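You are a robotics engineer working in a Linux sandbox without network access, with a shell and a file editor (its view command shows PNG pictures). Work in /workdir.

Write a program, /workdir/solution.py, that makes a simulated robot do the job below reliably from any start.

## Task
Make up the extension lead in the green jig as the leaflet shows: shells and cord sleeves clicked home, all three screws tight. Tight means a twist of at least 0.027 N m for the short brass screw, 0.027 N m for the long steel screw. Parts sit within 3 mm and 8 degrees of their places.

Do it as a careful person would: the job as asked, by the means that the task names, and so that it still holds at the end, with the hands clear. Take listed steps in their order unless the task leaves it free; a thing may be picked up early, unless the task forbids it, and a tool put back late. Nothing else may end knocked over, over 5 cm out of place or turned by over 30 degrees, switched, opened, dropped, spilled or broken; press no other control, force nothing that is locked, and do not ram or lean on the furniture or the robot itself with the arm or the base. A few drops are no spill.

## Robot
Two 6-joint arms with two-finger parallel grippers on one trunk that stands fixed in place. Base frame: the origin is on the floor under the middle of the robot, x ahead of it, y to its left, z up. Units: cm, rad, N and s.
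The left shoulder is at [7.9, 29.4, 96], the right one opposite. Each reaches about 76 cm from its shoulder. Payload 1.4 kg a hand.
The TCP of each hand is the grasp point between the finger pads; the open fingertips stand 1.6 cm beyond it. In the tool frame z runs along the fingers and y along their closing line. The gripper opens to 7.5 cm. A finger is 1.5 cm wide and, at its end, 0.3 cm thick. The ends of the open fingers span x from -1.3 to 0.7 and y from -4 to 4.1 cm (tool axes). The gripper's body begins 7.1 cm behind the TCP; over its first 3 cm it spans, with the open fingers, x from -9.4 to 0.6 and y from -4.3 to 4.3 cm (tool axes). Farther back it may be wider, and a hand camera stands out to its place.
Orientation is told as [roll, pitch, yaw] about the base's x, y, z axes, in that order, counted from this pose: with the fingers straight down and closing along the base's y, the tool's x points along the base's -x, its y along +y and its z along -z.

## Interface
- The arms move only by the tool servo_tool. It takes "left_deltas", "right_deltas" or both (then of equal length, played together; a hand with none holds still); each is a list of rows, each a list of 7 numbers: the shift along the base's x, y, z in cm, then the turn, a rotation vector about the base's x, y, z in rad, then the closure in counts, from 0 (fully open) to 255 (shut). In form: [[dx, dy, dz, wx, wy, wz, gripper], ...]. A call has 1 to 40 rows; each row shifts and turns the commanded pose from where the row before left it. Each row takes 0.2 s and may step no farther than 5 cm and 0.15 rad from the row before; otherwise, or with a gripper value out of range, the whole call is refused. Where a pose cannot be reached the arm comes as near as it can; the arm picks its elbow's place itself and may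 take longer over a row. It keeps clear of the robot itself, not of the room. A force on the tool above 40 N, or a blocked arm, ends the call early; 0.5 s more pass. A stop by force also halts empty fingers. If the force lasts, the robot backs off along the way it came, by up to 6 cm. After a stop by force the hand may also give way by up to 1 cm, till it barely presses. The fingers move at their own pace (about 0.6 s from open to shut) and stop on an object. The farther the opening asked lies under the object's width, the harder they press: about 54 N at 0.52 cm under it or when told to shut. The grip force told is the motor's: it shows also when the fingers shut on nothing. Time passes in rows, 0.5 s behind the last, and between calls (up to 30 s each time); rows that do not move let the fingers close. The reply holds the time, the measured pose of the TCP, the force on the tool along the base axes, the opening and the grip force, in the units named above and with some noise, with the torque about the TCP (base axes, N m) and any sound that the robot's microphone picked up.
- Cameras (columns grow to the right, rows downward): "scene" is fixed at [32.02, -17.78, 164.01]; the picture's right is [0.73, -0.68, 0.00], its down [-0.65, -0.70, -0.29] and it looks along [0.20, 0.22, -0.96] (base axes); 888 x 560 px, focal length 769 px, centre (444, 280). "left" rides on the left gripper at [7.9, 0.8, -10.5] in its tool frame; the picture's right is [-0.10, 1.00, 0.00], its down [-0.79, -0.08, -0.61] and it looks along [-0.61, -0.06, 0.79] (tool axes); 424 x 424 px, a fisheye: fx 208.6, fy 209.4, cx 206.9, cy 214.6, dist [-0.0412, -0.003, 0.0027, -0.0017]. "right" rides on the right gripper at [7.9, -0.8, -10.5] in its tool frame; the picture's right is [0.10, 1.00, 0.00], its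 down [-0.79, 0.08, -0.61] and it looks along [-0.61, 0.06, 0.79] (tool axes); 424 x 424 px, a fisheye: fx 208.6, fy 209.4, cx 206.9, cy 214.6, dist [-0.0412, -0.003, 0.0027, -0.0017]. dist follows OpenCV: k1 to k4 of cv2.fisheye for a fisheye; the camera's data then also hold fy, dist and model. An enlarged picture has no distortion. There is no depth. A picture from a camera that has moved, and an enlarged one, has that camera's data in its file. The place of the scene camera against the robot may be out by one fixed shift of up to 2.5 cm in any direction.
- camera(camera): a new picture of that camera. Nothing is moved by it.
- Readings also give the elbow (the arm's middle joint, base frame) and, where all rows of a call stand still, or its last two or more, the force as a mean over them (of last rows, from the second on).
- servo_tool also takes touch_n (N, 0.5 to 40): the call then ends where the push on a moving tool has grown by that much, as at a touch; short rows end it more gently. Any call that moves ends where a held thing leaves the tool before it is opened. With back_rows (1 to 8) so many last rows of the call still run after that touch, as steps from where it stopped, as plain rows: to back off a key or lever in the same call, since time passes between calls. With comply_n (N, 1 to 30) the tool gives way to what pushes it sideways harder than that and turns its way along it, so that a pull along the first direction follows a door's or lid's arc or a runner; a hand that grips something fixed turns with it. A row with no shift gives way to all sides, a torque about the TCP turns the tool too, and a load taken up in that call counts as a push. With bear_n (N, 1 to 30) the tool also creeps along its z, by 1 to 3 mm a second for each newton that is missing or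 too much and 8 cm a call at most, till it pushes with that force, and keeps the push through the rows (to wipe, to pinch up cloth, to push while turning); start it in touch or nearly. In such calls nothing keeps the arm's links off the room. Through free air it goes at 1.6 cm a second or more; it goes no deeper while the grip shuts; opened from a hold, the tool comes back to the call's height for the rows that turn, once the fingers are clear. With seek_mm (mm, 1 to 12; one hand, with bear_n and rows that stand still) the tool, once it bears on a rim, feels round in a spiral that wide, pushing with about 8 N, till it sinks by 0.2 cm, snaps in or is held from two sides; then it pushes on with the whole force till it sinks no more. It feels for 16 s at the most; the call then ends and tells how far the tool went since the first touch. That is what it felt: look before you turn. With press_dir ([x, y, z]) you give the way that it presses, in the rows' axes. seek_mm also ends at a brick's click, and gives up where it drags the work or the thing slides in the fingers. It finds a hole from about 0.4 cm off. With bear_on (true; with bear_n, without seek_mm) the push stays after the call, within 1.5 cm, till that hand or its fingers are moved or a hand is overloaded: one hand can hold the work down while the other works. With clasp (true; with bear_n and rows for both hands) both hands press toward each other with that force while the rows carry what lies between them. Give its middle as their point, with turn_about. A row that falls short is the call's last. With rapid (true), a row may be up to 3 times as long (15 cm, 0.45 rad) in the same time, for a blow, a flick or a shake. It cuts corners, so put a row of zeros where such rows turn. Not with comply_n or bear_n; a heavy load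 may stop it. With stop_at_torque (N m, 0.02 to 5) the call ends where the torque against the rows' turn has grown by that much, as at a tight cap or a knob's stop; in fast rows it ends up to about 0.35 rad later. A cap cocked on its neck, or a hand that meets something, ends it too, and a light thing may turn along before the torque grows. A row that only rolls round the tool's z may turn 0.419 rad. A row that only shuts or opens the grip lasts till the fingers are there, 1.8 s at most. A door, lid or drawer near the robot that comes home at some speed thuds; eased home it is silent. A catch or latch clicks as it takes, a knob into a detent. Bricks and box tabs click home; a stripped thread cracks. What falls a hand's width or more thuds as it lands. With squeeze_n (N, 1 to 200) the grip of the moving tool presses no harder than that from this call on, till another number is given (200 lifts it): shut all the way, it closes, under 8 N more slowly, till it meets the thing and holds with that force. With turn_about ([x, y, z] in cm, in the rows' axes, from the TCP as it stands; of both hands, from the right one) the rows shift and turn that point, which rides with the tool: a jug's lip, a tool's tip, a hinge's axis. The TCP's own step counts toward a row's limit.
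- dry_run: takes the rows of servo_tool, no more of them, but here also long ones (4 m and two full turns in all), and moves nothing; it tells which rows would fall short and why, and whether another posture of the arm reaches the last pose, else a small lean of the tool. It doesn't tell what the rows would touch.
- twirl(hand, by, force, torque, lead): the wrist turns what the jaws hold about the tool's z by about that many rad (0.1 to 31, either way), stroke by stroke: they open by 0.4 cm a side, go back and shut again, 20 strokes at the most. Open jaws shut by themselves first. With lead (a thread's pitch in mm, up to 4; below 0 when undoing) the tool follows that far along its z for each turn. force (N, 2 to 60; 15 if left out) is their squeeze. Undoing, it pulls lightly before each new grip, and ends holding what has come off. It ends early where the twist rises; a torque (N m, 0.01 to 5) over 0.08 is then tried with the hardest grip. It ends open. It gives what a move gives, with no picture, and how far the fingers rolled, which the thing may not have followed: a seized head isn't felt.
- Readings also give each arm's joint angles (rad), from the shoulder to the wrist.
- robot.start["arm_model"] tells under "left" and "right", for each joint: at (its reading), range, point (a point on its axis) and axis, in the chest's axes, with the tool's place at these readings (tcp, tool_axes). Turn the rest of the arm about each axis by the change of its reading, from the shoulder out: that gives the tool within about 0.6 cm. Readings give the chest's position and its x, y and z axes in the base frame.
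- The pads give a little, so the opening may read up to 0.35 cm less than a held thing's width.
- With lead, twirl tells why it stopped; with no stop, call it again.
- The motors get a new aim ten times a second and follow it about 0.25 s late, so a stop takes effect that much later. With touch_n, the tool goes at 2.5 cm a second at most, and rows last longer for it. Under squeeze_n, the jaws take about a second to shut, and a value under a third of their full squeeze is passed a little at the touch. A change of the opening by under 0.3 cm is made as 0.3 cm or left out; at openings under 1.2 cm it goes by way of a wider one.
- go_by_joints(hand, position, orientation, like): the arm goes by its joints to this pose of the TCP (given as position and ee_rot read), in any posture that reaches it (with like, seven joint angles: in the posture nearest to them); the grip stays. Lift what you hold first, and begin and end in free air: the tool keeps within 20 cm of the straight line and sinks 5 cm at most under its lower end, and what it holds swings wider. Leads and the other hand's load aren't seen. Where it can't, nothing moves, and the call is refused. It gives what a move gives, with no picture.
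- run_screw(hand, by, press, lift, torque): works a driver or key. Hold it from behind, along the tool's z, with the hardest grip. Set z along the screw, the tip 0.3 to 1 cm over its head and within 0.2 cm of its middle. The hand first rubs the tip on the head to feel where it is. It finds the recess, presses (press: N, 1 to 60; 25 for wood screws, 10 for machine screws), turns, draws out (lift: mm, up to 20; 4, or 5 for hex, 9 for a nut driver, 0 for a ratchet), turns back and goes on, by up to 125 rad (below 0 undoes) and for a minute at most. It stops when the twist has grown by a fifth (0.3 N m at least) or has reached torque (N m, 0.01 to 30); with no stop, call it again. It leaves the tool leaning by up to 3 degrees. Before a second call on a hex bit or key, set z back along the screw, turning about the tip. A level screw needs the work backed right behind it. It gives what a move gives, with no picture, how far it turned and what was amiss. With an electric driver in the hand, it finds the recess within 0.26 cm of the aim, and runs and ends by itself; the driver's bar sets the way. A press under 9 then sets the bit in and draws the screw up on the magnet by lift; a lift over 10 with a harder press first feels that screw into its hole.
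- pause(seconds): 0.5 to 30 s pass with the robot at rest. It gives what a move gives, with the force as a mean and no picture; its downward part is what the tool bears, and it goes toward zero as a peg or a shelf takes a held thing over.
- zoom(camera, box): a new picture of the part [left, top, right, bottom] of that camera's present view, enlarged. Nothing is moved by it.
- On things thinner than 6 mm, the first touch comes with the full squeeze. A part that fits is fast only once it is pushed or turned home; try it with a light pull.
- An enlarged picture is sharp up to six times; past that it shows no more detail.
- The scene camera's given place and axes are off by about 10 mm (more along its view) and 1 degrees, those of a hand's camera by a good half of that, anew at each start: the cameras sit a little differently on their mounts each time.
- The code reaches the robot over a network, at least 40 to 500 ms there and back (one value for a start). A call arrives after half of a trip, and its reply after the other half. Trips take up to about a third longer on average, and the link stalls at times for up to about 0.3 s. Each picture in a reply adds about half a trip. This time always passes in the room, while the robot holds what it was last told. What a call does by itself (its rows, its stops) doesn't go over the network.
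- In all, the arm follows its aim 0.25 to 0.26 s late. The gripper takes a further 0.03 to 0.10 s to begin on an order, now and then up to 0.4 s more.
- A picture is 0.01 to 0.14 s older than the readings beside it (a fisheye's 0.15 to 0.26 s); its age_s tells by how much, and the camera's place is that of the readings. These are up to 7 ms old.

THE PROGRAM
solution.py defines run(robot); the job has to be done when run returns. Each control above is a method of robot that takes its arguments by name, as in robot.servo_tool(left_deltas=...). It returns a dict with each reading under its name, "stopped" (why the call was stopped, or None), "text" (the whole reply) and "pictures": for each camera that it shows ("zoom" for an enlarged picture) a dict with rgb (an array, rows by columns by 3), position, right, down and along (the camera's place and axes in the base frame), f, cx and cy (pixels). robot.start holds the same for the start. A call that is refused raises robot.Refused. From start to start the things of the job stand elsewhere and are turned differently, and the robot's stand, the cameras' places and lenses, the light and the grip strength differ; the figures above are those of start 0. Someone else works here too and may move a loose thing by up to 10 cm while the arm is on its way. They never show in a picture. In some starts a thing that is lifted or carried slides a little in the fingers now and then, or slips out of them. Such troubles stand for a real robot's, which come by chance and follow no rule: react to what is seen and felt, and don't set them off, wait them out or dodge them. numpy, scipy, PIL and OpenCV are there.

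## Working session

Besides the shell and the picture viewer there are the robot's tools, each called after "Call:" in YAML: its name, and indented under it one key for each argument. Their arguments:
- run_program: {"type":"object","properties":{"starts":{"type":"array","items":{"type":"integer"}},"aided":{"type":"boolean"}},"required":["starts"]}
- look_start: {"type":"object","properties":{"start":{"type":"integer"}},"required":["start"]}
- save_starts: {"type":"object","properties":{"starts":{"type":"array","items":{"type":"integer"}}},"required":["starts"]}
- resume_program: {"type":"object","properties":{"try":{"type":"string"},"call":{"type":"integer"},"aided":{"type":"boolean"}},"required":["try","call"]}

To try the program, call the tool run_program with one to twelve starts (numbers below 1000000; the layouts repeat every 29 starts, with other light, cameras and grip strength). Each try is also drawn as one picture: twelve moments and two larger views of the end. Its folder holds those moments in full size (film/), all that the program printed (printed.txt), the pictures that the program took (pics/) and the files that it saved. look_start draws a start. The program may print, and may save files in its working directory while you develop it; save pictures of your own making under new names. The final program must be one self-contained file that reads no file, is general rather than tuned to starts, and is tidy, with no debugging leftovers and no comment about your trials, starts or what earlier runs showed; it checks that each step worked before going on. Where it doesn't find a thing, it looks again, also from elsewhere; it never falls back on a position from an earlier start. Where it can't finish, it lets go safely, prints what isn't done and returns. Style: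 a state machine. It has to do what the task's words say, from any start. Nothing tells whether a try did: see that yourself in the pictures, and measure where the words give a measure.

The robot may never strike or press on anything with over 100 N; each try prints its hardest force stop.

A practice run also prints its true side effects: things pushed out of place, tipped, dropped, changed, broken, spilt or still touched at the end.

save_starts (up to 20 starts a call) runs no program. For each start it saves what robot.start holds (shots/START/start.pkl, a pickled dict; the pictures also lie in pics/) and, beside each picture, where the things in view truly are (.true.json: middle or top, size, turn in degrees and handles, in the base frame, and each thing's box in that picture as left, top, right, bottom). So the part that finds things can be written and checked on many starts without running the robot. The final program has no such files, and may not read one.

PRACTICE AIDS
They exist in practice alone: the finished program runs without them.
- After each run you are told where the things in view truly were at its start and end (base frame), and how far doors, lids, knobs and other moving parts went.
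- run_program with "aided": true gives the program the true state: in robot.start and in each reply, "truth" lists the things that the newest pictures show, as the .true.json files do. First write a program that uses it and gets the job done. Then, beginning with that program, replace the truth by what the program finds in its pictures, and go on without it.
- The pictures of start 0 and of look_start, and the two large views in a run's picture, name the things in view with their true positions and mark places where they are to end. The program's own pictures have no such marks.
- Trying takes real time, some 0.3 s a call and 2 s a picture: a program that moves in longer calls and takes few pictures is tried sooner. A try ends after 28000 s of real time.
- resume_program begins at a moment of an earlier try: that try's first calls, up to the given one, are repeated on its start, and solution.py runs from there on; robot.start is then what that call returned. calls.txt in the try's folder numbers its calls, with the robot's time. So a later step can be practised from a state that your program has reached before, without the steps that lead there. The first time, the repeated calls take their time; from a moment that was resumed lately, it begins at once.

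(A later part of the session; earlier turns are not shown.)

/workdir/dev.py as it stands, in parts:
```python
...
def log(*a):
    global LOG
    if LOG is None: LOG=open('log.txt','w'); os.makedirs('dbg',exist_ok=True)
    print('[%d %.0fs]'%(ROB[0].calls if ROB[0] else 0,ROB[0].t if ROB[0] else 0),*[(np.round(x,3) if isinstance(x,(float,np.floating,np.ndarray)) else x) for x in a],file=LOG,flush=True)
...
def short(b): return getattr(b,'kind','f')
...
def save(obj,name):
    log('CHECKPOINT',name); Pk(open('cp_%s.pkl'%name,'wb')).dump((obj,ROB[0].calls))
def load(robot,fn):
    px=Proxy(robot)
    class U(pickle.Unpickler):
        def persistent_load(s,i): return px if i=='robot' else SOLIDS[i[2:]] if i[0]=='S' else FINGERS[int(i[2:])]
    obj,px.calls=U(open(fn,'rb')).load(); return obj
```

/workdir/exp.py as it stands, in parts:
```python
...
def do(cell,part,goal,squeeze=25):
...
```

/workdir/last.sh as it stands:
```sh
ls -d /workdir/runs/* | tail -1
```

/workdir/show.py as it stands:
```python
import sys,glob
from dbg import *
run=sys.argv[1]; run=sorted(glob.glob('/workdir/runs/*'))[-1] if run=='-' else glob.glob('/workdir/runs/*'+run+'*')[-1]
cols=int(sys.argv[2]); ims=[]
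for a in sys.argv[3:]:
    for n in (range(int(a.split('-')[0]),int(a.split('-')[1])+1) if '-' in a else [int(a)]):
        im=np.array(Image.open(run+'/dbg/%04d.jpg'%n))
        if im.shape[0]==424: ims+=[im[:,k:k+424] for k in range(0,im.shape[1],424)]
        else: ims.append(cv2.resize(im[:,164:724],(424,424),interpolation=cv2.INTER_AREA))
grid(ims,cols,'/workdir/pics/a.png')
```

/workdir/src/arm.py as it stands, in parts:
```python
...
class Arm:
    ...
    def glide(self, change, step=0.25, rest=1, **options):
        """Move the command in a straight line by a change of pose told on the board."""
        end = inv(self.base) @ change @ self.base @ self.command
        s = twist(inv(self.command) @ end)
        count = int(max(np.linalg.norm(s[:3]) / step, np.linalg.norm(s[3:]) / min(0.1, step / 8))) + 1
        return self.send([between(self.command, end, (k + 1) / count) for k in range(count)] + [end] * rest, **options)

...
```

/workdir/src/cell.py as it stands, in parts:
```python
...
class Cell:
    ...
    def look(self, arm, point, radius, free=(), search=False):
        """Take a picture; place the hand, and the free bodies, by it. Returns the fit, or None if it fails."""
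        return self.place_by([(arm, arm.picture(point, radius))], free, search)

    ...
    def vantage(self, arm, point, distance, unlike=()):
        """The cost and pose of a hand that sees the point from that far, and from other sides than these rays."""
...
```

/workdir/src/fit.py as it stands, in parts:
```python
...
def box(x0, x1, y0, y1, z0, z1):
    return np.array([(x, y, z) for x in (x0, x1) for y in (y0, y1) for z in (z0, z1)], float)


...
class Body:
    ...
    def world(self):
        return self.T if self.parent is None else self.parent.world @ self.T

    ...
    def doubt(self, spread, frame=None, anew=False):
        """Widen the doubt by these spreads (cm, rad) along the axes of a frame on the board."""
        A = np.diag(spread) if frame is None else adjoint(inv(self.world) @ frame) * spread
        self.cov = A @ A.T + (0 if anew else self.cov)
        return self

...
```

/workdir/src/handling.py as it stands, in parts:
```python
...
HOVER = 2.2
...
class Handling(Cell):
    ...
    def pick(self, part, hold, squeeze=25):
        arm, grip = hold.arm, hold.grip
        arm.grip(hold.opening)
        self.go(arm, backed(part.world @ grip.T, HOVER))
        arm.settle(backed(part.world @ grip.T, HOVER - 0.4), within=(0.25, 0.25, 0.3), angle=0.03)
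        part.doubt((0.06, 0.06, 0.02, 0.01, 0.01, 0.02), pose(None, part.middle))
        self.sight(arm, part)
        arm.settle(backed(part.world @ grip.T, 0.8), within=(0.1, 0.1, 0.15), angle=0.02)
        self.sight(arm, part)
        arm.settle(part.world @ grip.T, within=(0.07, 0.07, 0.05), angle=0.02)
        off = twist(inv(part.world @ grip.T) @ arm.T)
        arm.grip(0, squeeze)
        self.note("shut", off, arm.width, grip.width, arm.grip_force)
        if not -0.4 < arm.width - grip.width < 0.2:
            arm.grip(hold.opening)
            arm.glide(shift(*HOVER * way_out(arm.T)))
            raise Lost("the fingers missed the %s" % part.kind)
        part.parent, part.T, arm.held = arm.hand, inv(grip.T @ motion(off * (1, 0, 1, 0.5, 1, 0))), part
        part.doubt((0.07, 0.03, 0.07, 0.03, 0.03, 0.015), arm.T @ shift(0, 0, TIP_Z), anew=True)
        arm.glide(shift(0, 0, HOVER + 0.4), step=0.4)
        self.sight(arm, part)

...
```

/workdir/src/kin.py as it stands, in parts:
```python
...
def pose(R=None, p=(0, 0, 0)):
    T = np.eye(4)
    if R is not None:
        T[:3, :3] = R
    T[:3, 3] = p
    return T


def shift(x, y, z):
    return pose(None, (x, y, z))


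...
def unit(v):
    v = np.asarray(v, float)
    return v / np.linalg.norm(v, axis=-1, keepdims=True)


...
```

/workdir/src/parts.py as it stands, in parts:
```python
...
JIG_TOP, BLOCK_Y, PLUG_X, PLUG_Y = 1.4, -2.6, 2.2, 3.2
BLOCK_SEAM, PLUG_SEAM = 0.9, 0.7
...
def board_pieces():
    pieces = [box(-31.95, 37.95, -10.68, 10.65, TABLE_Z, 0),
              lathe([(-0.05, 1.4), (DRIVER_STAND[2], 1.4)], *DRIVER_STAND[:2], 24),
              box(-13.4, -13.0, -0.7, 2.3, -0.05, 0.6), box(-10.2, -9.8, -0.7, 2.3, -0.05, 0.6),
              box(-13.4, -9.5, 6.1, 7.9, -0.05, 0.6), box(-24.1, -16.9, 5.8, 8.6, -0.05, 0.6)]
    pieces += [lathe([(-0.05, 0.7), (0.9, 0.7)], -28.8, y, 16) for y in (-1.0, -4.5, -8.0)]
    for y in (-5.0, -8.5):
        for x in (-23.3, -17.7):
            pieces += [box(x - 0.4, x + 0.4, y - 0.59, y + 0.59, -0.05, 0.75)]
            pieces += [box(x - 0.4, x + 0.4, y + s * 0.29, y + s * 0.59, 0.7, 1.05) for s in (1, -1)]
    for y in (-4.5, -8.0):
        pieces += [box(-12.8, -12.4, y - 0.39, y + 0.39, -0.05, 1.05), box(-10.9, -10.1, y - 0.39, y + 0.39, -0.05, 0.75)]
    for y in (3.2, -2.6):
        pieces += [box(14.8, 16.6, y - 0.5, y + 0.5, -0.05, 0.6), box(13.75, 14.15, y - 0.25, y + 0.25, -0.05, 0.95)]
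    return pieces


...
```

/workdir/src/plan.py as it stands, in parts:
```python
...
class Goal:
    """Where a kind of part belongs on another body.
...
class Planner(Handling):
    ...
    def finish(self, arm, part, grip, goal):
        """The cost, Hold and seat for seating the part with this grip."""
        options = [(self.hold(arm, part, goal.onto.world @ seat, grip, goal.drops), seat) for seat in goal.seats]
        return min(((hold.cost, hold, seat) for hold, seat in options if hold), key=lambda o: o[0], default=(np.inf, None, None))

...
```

Call:
run_program:
  starts: [0]

```text
start 0: the program crashed; ended at 122 s after 52 calls; force stops 0; side effects: el block is still touched; picture: runs/020_start0/film.png
truly, at the start (base frame, cm): brass prong middle [51.5, 6.3, 73.3], turned 98.0 degrees; brass contact rail middle [49.3, 27.2, 72.2], turned 156.0 degrees; brass prong middle [46.6, 7.3, 73.3], turned 139.0 degrees; brass contact rail middle [48.4, 12.8, 73.5], turned 2.0 degrees; white lower shell middle [60.8, 4.5, 74.0], turned -90.0 degrees; cream lower shell middle [61.0, 13.5, 74.0], turned -90.0 degrees; white upper shell middle [54.6, 4.5, 74.0], turned -90.0 degrees; cream upper shell middle [54.3, 13.5, 73.6], turned -90.0 degrees; white cord sleeve middle [57.0, -21.1, 74.0], turned -90.0 degrees; black cord sleeve middle [51.2, -21.6, 74.0], turned -90.0 degrees; long steel screw middle [55.1, 21.5, 73.2], turned 63.0 degrees; long steel screw middle [42.3, 21.3, 72.2], turned 157.0 degrees; yellow flat screwdriver middle [60.1, 21.8, 79.7], turned -90.0 degrees; green jig middle [53.8, -7.0, 74.4], turned -90.0 degrees; lead work board middle [53.8, -10.0, 74.6], turned -90.0 degrees; short grey cord middle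 [53.8, -34.6, 73.3]
truly, at the end (base frame, cm): brass prong middle [51.5, 6.3, 73.3], turned 98.0 degrees; brass contact rail middle [49.3, 27.2, 72.2], turned 156.0 degrees; brass prong middle [46.6, 7.3, 73.3], turned 139.0 degrees; brass contact rail middle [48.4, 12.8, 73.5], turned 2.0 degrees; white lower shell middle [60.8, 4.5, 74.0], turned -90.0 degrees; cream lower shell middle [60.5, 13.7, 75.5], turned -90.0 degrees; white upper shell middle [54.6, 4.5, 74.0], turned -90.0 degrees; cream upper shell middle [54.3, 13.5, 73.6], turned -90.0 degrees; white cord sleeve middle [57.0, -21.1, 74.0], turned -90.0 degrees; black cord sleeve middle [51.2, -21.6, 74.0], turned -90.0 degrees; long steel screw middle [42.3, 21.3, 72.2], turned 157.0 degrees; yellow flat screwdriver middle [60.1, 21.8, 79.7], turned -90.0 degrees; orange tester screwdriver middle [68.0, 25.1, 72.6], turned -12.0 degrees; white plug middle [72.8, 19.1, 73.3], turned -151.0 degrees; white plug middle [72.2, 22.9, 74.0], turned 161.0 degrees; white plug middle [74.7, 15.0, 73.7], turned 85.0 degrees
Traceback (most recent call last):
  File "solution.py", line 5, in run
    do(cell,P['cream lower shell'],Goal('cream lower shell',cell.jig,[shift(0,BLOCK_Y,JIG_TOP)],1.4,.7))
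    ~~^^^^^^^^^^^^^^^^^^^^^^^^^^^^^^^^^^^^^^^^^^^^^^^^^^^^^^^^^^^^^^^^^^^^^^^^^^^^^^^^^^^^^^^^^^^^^^^^^^
  File "/workdir/exp.py", line 28, in do
    c,hold,seat=cell.finish(pick.arm,part,g,goal); log(gdesc(hold))
                                                       ~~~~~^^^^^^
  File "/workdir/exp.py", line 17, in gdesc
    T=h.T; return '%s tilt=%s x=%s open=%.2f cost=%.2f gT=%s'%(h.arm.side,np.degrees(np.arcsin(T[2,:2])).round(0),T[:2,0].round(1),h.opening,h.cost,h.grip.T[:3,3].round(2))
      ^^^
AttributeError: 'NoneType' object has no attribute 'T'
```

```bash
cd /workdir; cut -c1-200 $(sh last.sh)/log.txt | sed -n '5,$p'
```

```text
[17 16s] board #3 left 0.65 u2=0.1 board:0.63/1040 jig:0.69/616 | 0.05,-0.38,0.56,-0.7,-0.5,0.2
[17 16s] True [ 53.26  -7.65  72.99  -0.05   0.02 -93.45]
[22 29s] board #4 right 0.58 u2=1.0 board:0.51/884 jig:0.67/703 | -0.24,-1.31,0.01,-2.8,0.6,0.1
[22 29s] True [ 53.08  -5.3   72.91  -0.02  -0.18 -84.54]
[24 40s] look #5 right 0.72 u2=4.5 board:0.79/1185 jig:0.71/1087 cream_lower:0.94/130 white_lower:0.67/1036 | 0.66,0.21,0.22,0.2,-0.9,-0.2 -0.02,-0.01,0.00,0.0,-0.1,0.0 -0.01,0.02,-0.00,0.1,0.1,-0.0
[26 49s] look #6 right 0.61 u2=6.7 board:0.67/530 jig:0.54/807 | -0.33,-0.14,-0.02,0.5,-0.2,0.1 0.00,0.00,0.00,0.0,0.0,0.0 0.00,0.00,0.00,0.0,0.0,0.0
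[28 54s] look #7 right 0.58 u2=23.8 board:0.46/1694 jig:0.60/665 cream_lower:0.63/915 white_lower:0.57/662 | 0.55,-0.32,0.38,0.1,0.4,-0.3 -0.00,0.00,0.00,-0.2,0.2,0.1 0.01,0.00,0.02,0.5,0.0,0.0
[30 60s] look #8 right 0.66 u2=17.8 board:0.77/873 jig:0.62/1828 | 0.18,-0.03,0.07,-0.5,-0.1,0.1 0.00,0.00,0.00,0.0,0.0,0.0 0.00,0.00,0.00,0.0,0.0,0.0
[30 60s] [ 53.16  -5.65  72.54  -0.25   1.09 -89.09] [ 0.097  0.613 -0.002  0.157  2.289 -5.167]
[33 70s] look #9 left 0.73 u2=5.6 board:0.71/1034 jig:0.70/839 cream_lower:0.68/700 white_lower:0.72/684 | 0.16,-0.62,0.26,-0.1,-0.8,0.1 -0.01,0.02,-0.00,-0.0,0.1,0.0 -0.00,0.01,-0.00,0.0,-0.0,0.0
[35 80s] look #10 left 0.68 u2=16.5 board:0.65/1828 cream_lower:0.68/1141 | -0.38,0.15,0.04,-0.3,0.5,0.1 0.01,-0.02,0.02,-0.0,0.2,0.0 0.00,0.00,0.00,0.0,0.0,0.0
[37 85s] look #11 left 0.64 u2=6.6 board:0.53/1644 jig:0.71/1337 cream_lower:0.80/102 white_lower:0.59/366 | 0.23,0.18,0.17,-0.1,0.2,0.2 -0.00,-0.00,0.00,-0.0,0.0,0.0 0.00,0.00,0.00,0.0,0.0,-0.0
[39 92s] look #12 left 0.68 u2=14.8 board:0.63/1712 jig:0.89/65 cream_lower:0.62/1197 | 0.31,-0.14,-0.01,0.1,0.2,-0.2 0.00,-0.00,0.01,-0.2,-0.2,-0.1 0.00,0.00,0.00,0.0,0.0,0.0
[39 92s] [ 54.2   -7.07  73.37  -0.33  -0.13 -89.7 ] [-0.194 -0.076 -0.06  -0.716  1.476  3.62 ]
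[39 92s] CHECKPOINT start
[39 92s] plan cream lower shell 2.963 7.115 left tilt=[-46.   0.] x=[-0.  -0.7] open=1.86 cost=0.62 gT=[-1.9  -0.65  1.92] None
[43 110s] look #13 left 0.68 u2=6.8 board:0.37/177 cream_lower:0.66/2452 | 0.10,-0.10,-0.08,-0.0,0.2,0.2 0.01,0.06,-0.02,-0.6,-0.1,0.1
[46 113s] look #14 left 0.67 u2=1.4 board:0.36/166 cream_lower:0.64/2470 | 0.05,0.02,0.01,-0.0,0.1,-0.0 0.00,0.01,-0.01,0.0,-0.1,-0.1
[50 119s] shut [-0.014 -0.003  0.002  0.002 -0.006 -0.001] 0.65 0.76 43.6
[52 122s] look #15 left 0.63 u2=12.2 board:0.51/794 cream_lower:0.56/2366 | 0.15,-0.04,0.01,0.1,0.4,0.1 0.01,0.08,0.01,0.2,0.1,-0.6
[52 122s] in hand [ 0.06  0.   -0.06 -0.36 -0.16 -0.49]
```

```bash
cd /workdir; python3 show.py - 4 13-15 7
```

```text
(no output)
```

View /workdir/pics/a.png

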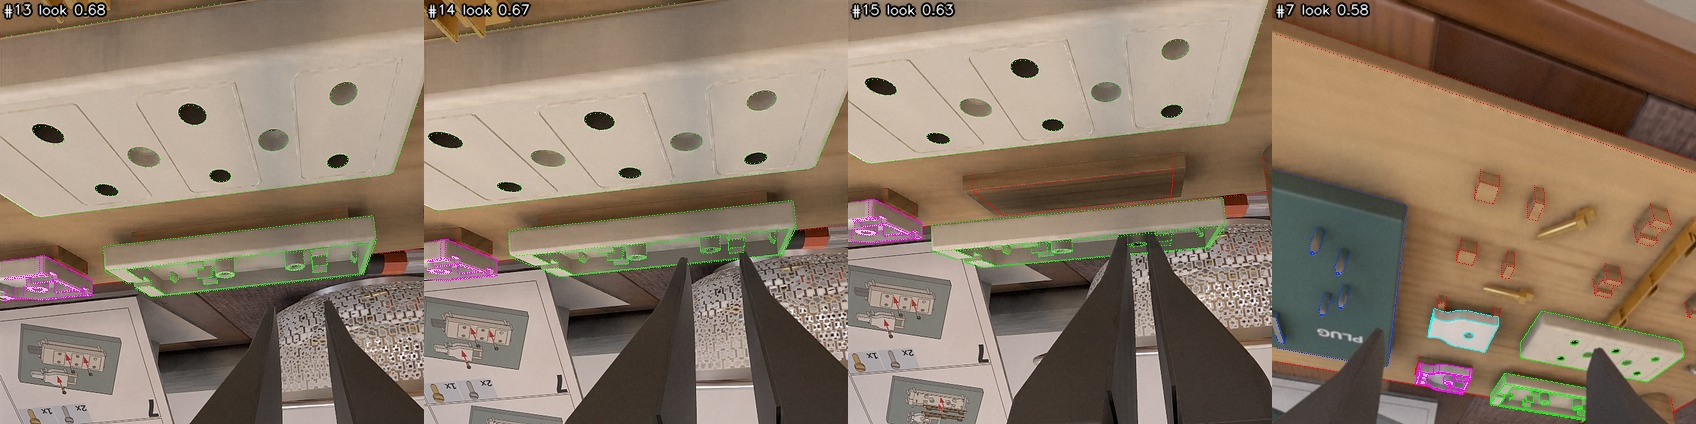

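```bash
cd /workdir; python3 - <<'E'
s=open('exp.py').read()
s=s.replace("cell.finish(pick.arm,part,g,goal)","cell.finish(pick.arm,part,pick.grip,goal)")
s+='''
def resume(robot,run,name):
    return load(robot,glob.glob('/workdir/runs/*'+run+'*')[-1]+'/cp_%s.pkl'%name)
'''
open('exp.py','w').write(s)
s=open('src/handling.py').read()
s=s.replace('''        arm.glide(shift(0, 0, HOVER + 0.4), step=0.4)
        self.sight''','''        arm.glide(shift(0, 0, HOVER + 0.8), step=0.4)
        self.sight''')
open('src/handling.py','w').write(s)
s=open('src/parts.py').read()
s=s.replace("box(-24.1, -16.9, 5.8, 8.6","box(-24.35, -16.65, 5.8, 8.6")
open('src/parts.py','w').write(s)
E
cat > solution.py <<'E'
import sys; sys.path.insert(0,'/workdir')
from exp import *
def run(robot):
    cell=resume(robot,'020','start'); P=cell.P
    do(cell,P['cream lower shell'],Goal('cream lower shell',cell.jig,[shift(0,BLOCK_Y,JIG_TOP)],1.4,.7))
    do(cell,P['white lower shell'],Goal('white lower shell',cell.jig,[shift(PLUG_X,PLUG_Y,JIG_TOP)],1.2,.6))
    save(cell,'lower')
    do(cell,P['cream upper shell'],Goal('cream upper shell',P['cream lower shell'],[shift(0,0,BLOCK_SEAM)],.6,.3))
    do(cell,P['white upper shell'],Goal('white upper shell',P['white lower shell'],[shift(0,0,PLUG_SEAM)],.6,.3))
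    save(cell,'upper')
E
```

```text
(no output)
```

Call:
resume_program:
  try: "020_start0"
  call: 39

```text
start 0: the program crashed; ended at 177 s after 47 calls; force stops 0; side effects: el plug is still touched; picture: runs/021_start0/film.png
truly, at the start (base frame, cm): brass prong middle [51.5, 6.3, 73.3], turned 98.0 degrees; brass contact rail middle [49.3, 27.2, 72.2], turned 156.0 degrees; brass prong middle [46.6, 7.3, 73.3], turned 139.0 degrees; brass contact rail middle [48.4, 12.8, 73.5], turned 2.0 degrees; white lower shell middle [60.8, 4.5, 74.0], turned -90.0 degrees; cream lower shell middle [61.0, 13.5, 74.0], turned -90.0 degrees; white upper shell middle [54.6, 4.5, 74.0], turned -90.0 degrees; cream upper shell middle [54.3, 13.5, 73.6], turned -90.0 degrees; white cord sleeve middle [57.0, -21.1, 74.0], turned -90.0 degrees; black cord sleeve middle [51.2, -21.6, 74.0], turned -90.0 degrees; long steel screw middle [55.1, 21.5, 73.2], turned 63.0 degrees; long steel screw middle [42.3, 21.3, 72.2], turned 157.0 degrees; yellow flat screwdriver middle [60.1, 21.8, 79.7], turned -90.0 degrees; green jig middle [53.8, -7.0, 74.4], turned -90.0 degrees; lead work board middle [53.8, -10.0, 74.6], turned -90.0 degrees; short grey cord middle [53.8, -34.6, 73.3]
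truly, at the end (base frame, cm): brass prong middle [51.5, 6.3, 73.3], turned 98.0 degrees; brass contact rail middle [49.3, 27.2, 72.2], turned 156.0 degrees; brass prong middle [46.6, 7.3, 73.3], turned 139.0 degrees; brass contact rail middle [48.4, 12.8, 73.5], turned 2.0 degrees; white lower shell middle [57.0, -9.1, 76.3], turned -90.0 degrees; cream lower shell middle [51.2, -7.0, 75.0], turned -90.0 degrees; white upper shell middle [54.6, 4.5, 74.0], turned -90.0 degrees; cream upper shell middle [54.3, 13.5, 73.6], turned -90.0 degrees; white cord sleeve middle [57.0, -21.1, 74.0], turned -90.0 degrees; black cord sleeve middle [51.2, -21.6, 74.0], turned -90.0 degrees; long steel screw middle [55.2, 21.4, 73.2], turned -9.0 degrees; long steel screw middle [42.3, 21.3, 72.2], turned 157.0 degrees; green jig middle [53.8, -7.0, 74.4], turned -90.0 degrees; lead work board middle [53.8, -10.0, 74.6], turned -90.0 degrees; extension lead leaflet middle [77.5, -10.8, 84.4], turned -90.0 degrees; short grey cord middle [53.8, -34.6, 73.3]
Traceback (most recent call last):
  File "solution.py", line 6, in run
    do(cell,P['white lower shell'],Goal('white lower shell',cell.jig,[shift(PLUG_X,PLUG_Y,JIG_TOP)],1.2,.6))
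    ~~^^^^^^^^^^^^^^^^^^^^^^^^^^^^^^^^^^^^^^^^^^^^^^^^^^^^^^^^^^^^^^^^^^^^^^^^^^^^^^^^^^^^^^^^^^^^^^^^^^^^^^
  File "/workdir/exp.py", line 29, in do
    cell.put(hold,goal.onto,seat,goal.mouth); break
    ~~~~~~~~^^^^^^^^^^^^^^^^^^^^^^^^^^^^^^^^
  File "/workdir/src/handling.py", line 111, in put
    self.sight(arm, part, also=[onto])
    ~~~~~~~~~~^^^^^^^^^^^^^^^^^^^^^^^^
  File "/workdir/src/handling.py", line 67, in sight
    raise Lost("the %s is not where it was" % part.kind)
handling.Lost: the white lower shell is not where it was
```

```bash
cd /workdir; cut -c1-210 $(sh last.sh)/log.txt
```

```text
[39 92s] plan cream lower shell 2.963 7.932 left tilt=[-46.   0.] x=[-0.  -0.7] open=1.86 cost=0.62 gT=[-1.9  -0.65  1.92] None
[43 110s] look #1 left 0.68 u2=6.2 board:0.40/177 cream_lower:0.64/2468 | 0.11,-0.07,-0.08,-0.1,0.2,0.1 0.01,0.07,-0.01,-0.4,-0.1,0.1
[46 114s] look #2 left 0.67 u2=1.1 board:0.37/169 cream_lower:0.63/2476 | 0.03,0.02,0.02,-0.0,0.1,-0.0 0.00,0.01,-0.01,-0.0,-0.1,-0.1
[48 118s] shut [-0.017  0.028 -0.057 -0.     0.003  0.006] 0.65 0.76 43.5
[50 120s] look #3 left 0.65 u2=8.0 board:0.57/948 cream_lower:0.62/2429 | 0.08,0.09,0.01,-0.1,0.1,0.0 0.01,-0.00,-0.14,0.1,-0.3,-0.5
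[50 120s] in hand [-0.12 -0.   -0.17 -0.55  0.22 -0.14]
[50 120s] left tilt=[-46.   0.] x=[ 0.  -0.7] open=1.86 cost=0.62 gT=[-1.9  -0.65  1.92]
[53 128s] look #4 left 0.61 u2=16.6 board:0.69/155 jig:0.57/1145 cream_lower:0.62/2459 | -0.04,0.01,0.13,0.0,0.1,0.4 0.00,-0.00,-0.00,-0.2,-0.0,-0.2 0.00,0.00,0.00,0.0,0.0,0.0
[57 132s] look #5 left 0.62 u2=11.2 board:0.71/148 jig:0.61/1030 cream_lower:0.62/2459 | -0.06,0.17,0.08,-0.2,0.1,-0.0 -0.00,0.00,-0.00,-0.1,-0.0,-0.1 0.00,0.00,0.00,0.0,0.0,0.0
[64 143s] put (array([-0.048, -0.369,  0.024]), array([-0.013,  0.001, -0.007])) [-1.477 -2.425  5.895]
[67 146s] look #6 left 0.56 u2=5.9 board:0.64/271 jig:0.48/1542 cream_lower:0.60/2213 | 0.05,0.12,0.08,-0.1,0.1,-0.1 -0.07,0.14,0.04,-1.3,-0.2,-0.8 0.00,0.00,0.00,0.0,0.0,0.0
[67 146s] seat cream lower shell [-0.022  0.517  0.017 -0.01  -0.005 -0.007]
[67 146s] plan white lower shell 3.473 3.856 left tilt=[-47.   0.] x=[-0.  -0.7] open=1.46 cost=0.84 gT=[-0.46 -0.67  1.82] None
[71 156s] look #7 left 0.55 u2=44.2 board:0.65/392 jig:0.95/43 white_lower:0.49/2258 | 0.15,-0.11,-0.10,-0.0,-0.1,0.1 -0.01,-0.02,0.05,-0.2,-0.4,0.1
[73 158s] look #8 left 0.52 u2=8.4 board:0.63/376 white_lower:0.49/2202 | 0.00,-0.06,0.03,0.2,-0.0,0.0 0.00,-0.01,0.00,-0.2,-0.0,0.1
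[79 166s] shut [-0.03  -0.025  0.031 -0.    -0.001 -0.001] 0.62 0.76 48.1
[81 169s] look #9 left 0.63 u2=8.9 board:0.67/939 white_lower:0.56/1908 | 0.04,0.04,-0.01,-0.1,-0.1,0.0 -0.00,-0.06,-0.00,-0.9,-0.0,0.4
[81 169s] in hand [-0.05 -0.    0.06  0.28 -0.9   0.3 ]
[81 169s] left tilt=[-46.   0.] x=[ 0.  -0.7] open=1.46 cost=0.94 gT=[-0.46 -0.67  1.82]
[85 175s] look #10 left 0.42 u2=36.2 board:0.75/363 jig:0.25/1422 white_lower:0.56/1903 | -0.05,0.09,0.13,0.3,0.4,0.3 -0.00,-0.01,0.00,-0.0,-0.0,-0.0 0.00,0.00,0.00,0.0,0.0,0.0
[86 175s] look #11 left 0.42 u2=35.7 board:0.74/363 jig:0.25/1416 white_lower:0.56/1903 | -0.04,0.09,0.14,0.3,0.4,0.3 -0.00,-0.06,0.02,-0.2,-0.0,-0.1 0.00,0.00,0.00,0.0,0.0,0.0
```

```bash
cd /workdir; python3 show.py - 5 4-7 10
```

```text
(no output)
```

View /workdir/pics/a.png

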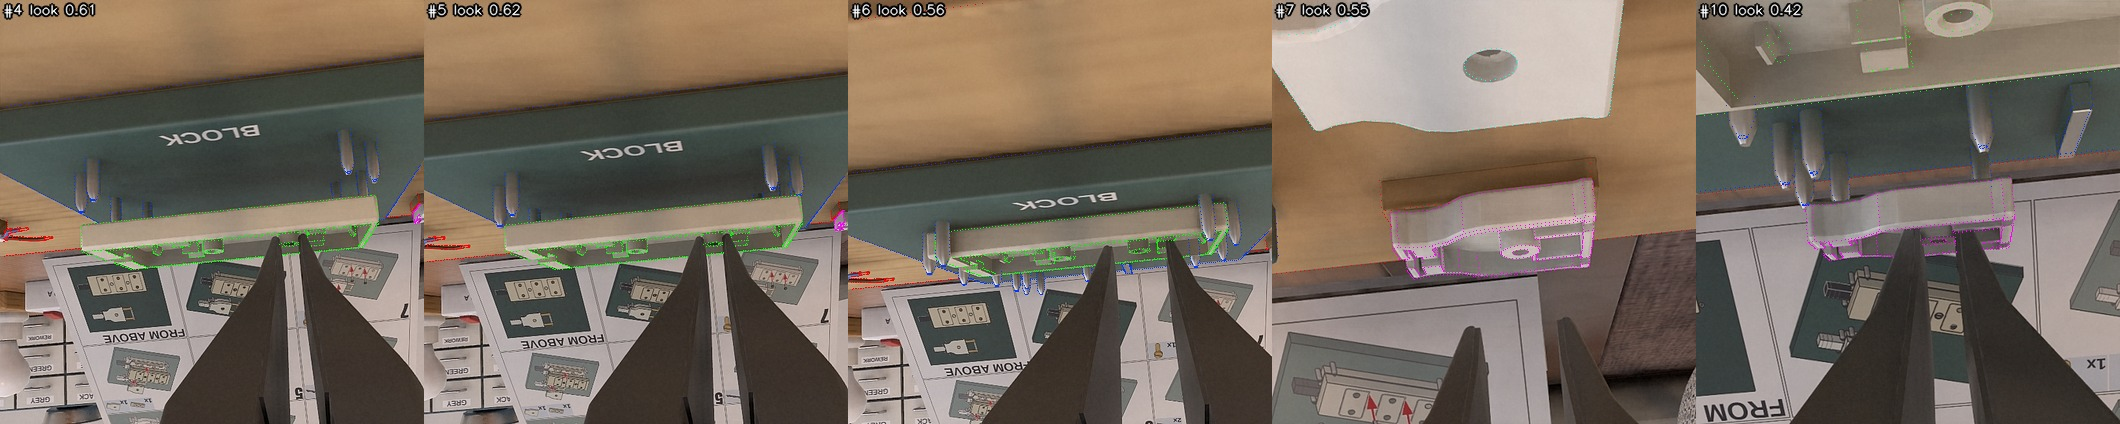

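```bash
cd /workdir; cat >> exp.py <<'E'
def views(cell,arm,point,radius,n=3,dist=15,free=(),rays=None):
    rays=rays or []; point=np.array(point,float)
    for k in range(n):
        c,T=cell.vantage(arm,point,dist,rays)
        if T is None: break
        cell.go(arm,T); rays.append(unit(point-arm.camera.world[:3,3])); cell.look(arm,point,radius,free)
        for b in free: log(short(b),tw(b.T),np.sqrt(np.diag(b.cov)))
E
cat > solution.py <<'E'
import sys; sys.path.insert(0,'/workdir')
from exp import *
def run(robot):
    cell=resume(robot,'020','start'); P=cell.P; s=P['cream lower shell']; R=cell.arms['right']
    do(cell,s,Goal('cream lower shell',cell.jig,[shift(0,BLOCK_Y,JIG_TOP)],1.4,.7))
    s.T=shift(0,BLOCK_Y,JIG_TOP+.1); s.doubt((.1,.1,.2,.05,.03,.02),anew=True)
    views(cell,R,(0,-2.6,1.8),6,3,free=[s])
    for p,y,pit in (((0,-3.4,3.6),0,-40),((5.4,-2.6,3.6),60,-42)):
        cell.go(R,pose(rz(np.radians(90+y))@ry(np.radians(pit))@DOWN,p)); cell.look(R,np.array((3.5,-3.6,1.6)),2,[s]); cell.look(R,np.array((-3.5,-3.6,1.6)),2,[s]); log(tw(s.T))
E
```

```text
(no output)
```

Call:
resume_program:
  try: "020_start0"
  call: 39

```text
start 0: the program ran to its end; ended at 181 s after 42 calls; force stops 0; side effects: none; picture: runs/022_start0/film.png
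truly, at the start (base frame, cm): brass prong middle [51.5, 6.3, 73.3], turned 98.0 degrees; brass contact rail middle [49.3, 27.2, 72.2], turned 156.0 degrees; brass prong middle [46.6, 7.3, 73.3], turned 139.0 degrees; brass contact rail middle [48.4, 12.8, 73.5], turned 2.0 degrees; white lower shell middle [60.8, 4.5, 74.0], turned -90.0 degrees; cream lower shell middle [61.0, 13.5, 74.0], turned -90.0 degrees; white upper shell middle [54.6, 4.5, 74.0], turned -90.0 degrees; cream upper shell middle [54.3, 13.5, 73.6], turned -90.0 degrees; white cord sleeve middle [57.0, -21.1, 74.0], turned -90.0 degrees; black cord sleeve middle [51.2, -21.6, 74.0], turned -90.0 degrees; long steel screw middle [55.1, 21.5, 73.2], turned 63.0 degrees; long steel screw middle [42.3, 21.3, 72.2], turned 157.0 degrees; yellow flat screwdriver middle [60.1, 21.8, 79.7], turned -90.0 degrees; green jig middle [53.8, -7.0, 74.4], turned -90.0 degrees; lead work board middle [53.8, -10.0, 74.6], turned -90.0 degrees; short grey cord middle [53.8, -34.6, 73.3]
truly, at the end (base frame, cm): brass prong middle [51.5, 6.3, 73.3], turned 98.0 degrees; brass contact rail middle [49.3, 27.2, 72.2], turned 156.0 degrees; brass prong middle [46.6, 7.3, 73.3], turned 139.0 degrees; brass contact rail middle [48.4, 12.8, 73.5], turned 2.0 degrees; white lower shell middle [60.8, 4.5, 74.0], turned -90.0 degrees; cream lower shell middle [51.2, -7.0, 75.0], turned -91.0 degrees; white upper shell middle [54.6, 4.5, 74.0], turned -90.0 degrees; cream upper shell middle [54.3, 13.5, 73.6], turned -90.0 degrees; white cord sleeve middle [57.0, -21.1, 74.0], turned -90.0 degrees; black cord sleeve middle [51.2, -21.6, 74.0], turned -90.0 degrees; long steel screw middle [55.2, 21.4, 73.2], turned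 -9.0 degrees; long steel screw middle [42.3, 21.3, 72.2], turned 157.0 degrees; lead work board middle [53.8, -10.0, 74.6], turned -90.0 degrees; green jig middle [53.8, -7.0, 74.4], turned -90.0 degrees; short grey cord middle [53.8, -34.6, 73.3]; extension lead leaflet middle [77.5, -10.8, 84.4], turned -90.0 degrees
```

```bash
cd /workdir; cut -c1-210 $(sh last.sh)/log.txt | tail -n +4; python3 show.py - 4 6-13
```

```text
[52 122s] shut [ 0.02  -0.013  0.037 -0.001  0.001 -0.002] 0.65 0.76 43.9
[54 124s] look #3 left 0.65 u2=3.7 board:0.57/979 cream_lower:0.60/2382 | 0.08,0.13,0.03,-0.2,0.1,-0.1 0.01,0.01,-0.00,-0.2,0.1,-0.6
[54 124s] in hand [ 0.05  0.01  0.01 -0.41 -0.17 -0.49]
[54 124s] left tilt=[-46.   0.] x=[ 0.  -0.7] open=1.86 cost=0.62 gT=[-1.9  -0.65  1.92]
[57 132s] look #4 left 0.61 u2=12.9 board:0.71/154 jig:0.57/1233 cream_lower:0.61/2389 | 0.00,-0.02,0.09,0.1,0.2,0.5 0.00,0.00,-0.00,-0.1,-0.1,-0.4 0.00,0.00,0.00,0.0,0.0,0.0
[59 134s] look #5 left 0.60 u2=5.6 board:0.71/152 jig:0.59/1050 cream_lower:0.60/2388 | -0.03,0.02,0.02,0.0,0.1,0.1 0.00,0.00,-0.00,-0.1,-0.0,-0.1 0.00,0.00,0.00,0.0,0.0,0.0
[65 143s] put (array([-0.11 , -0.312, -0.117]), array([-0.019,  0.002, -0.005])) [ 0.31  -0.609  2.897]
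[68 146s] look #6 left 0.61 u2=10.6 board:0.74/238 jig:0.59/1570 cream_lower:0.61/2401 | 0.14,-0.01,0.00,-0.0,-0.0,0.1 -0.08,-0.16,-0.02,-2.1,-0.1,-0.8 0.00,0.00,0.00,0.0,0.0,0.0
[68 146s] seat cream lower shell [ 0.029  0.163  0.094 -0.018 -0.004 -0.008]
[71 157s] look #7 right 0.72 u2=5.0 board:0.80/115 jig:0.73/1521 cream_lower:0.71/2667 | -0.15,0.18,-0.06,0.0,0.0,0.2 -0.01,-0.05,0.03,-0.2,0.1,0.1
[71 157s] cream lower shell [-0.01 -2.65  1.53 -0.21  0.06  0.11] [0.009 0.013 0.025 0.017 0.006 0.001]
[73 165s] look #8 right 0.68 u2=3.3 board:0.61/242 jig:0.67/1521 cream_lower:0.69/3165 | 0.08,-0.14,-0.04,0.2,0.1,0.1 0.00,-0.00,-0.01,0.3,-0.1,-0.0
[73 165s] cream lower shell [-0.   -2.65  1.52  0.09 -0.07  0.11] [0.006 0.006 0.013 0.007 0.003 0.001]
[75 170s] look #9 right 0.65 u2=13.8 board:0.80/330 jig:0.65/1768 cream_lower:0.63/3119 | 0.16,0.03,-0.07,-0.0,0.0,-0.1 0.00,-0.00,0.01,-0.7,0.0,0.0
[75 170s] cream lower shell [-0.   -2.65  1.53 -0.62 -0.03  0.11] [0.004 0.004 0.008 0.003 0.002 0.001]
[77 173s] look #10 right 0.56 u2=11.1 board:0.91/115 jig:0.55/1133 cream_lower:0.56/2719 | -0.10,-0.09,-0.04,-0.1,-0.0,0.3 -0.01,0.00,-0.00,-0.1,-0.1,-0.0
[78 173s] look #11 right 0.41 u2=45.7 board:0.40/190 jig:0.60/1213 cream_lower:0.35/2706 | 0.03,0.00,0.04,0.1,0.1,-0.2 -0.00,-0.00,0.01,-0.1,0.2,-0.0
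[78 173s] [-0.01 -2.65  1.53 -0.7  -0.08  0.09]
[80 179s] look #12 right 0.47 u2=13.3 board:0.01/19 jig:0.59/851 cream_lower:0.45/4046 | -0.05,0.09,0.02,-0.4,-0.1,-0.3 0.00,0.01,0.00,0.1,0.0,-0.0
[81 179s] look #13 right 0.44 u2=33.5 board:0.56/442 jig:0.42/1036 cream_lower:0.43/3010 | -0.01,-0.01,0.01,0.2,0.0,0.0 0.00,0.01,-0.00,0.0,0.0,-0.1
[81 179s] [-0.01 -2.63  1.53 -0.6  -0.05  0.02]
```

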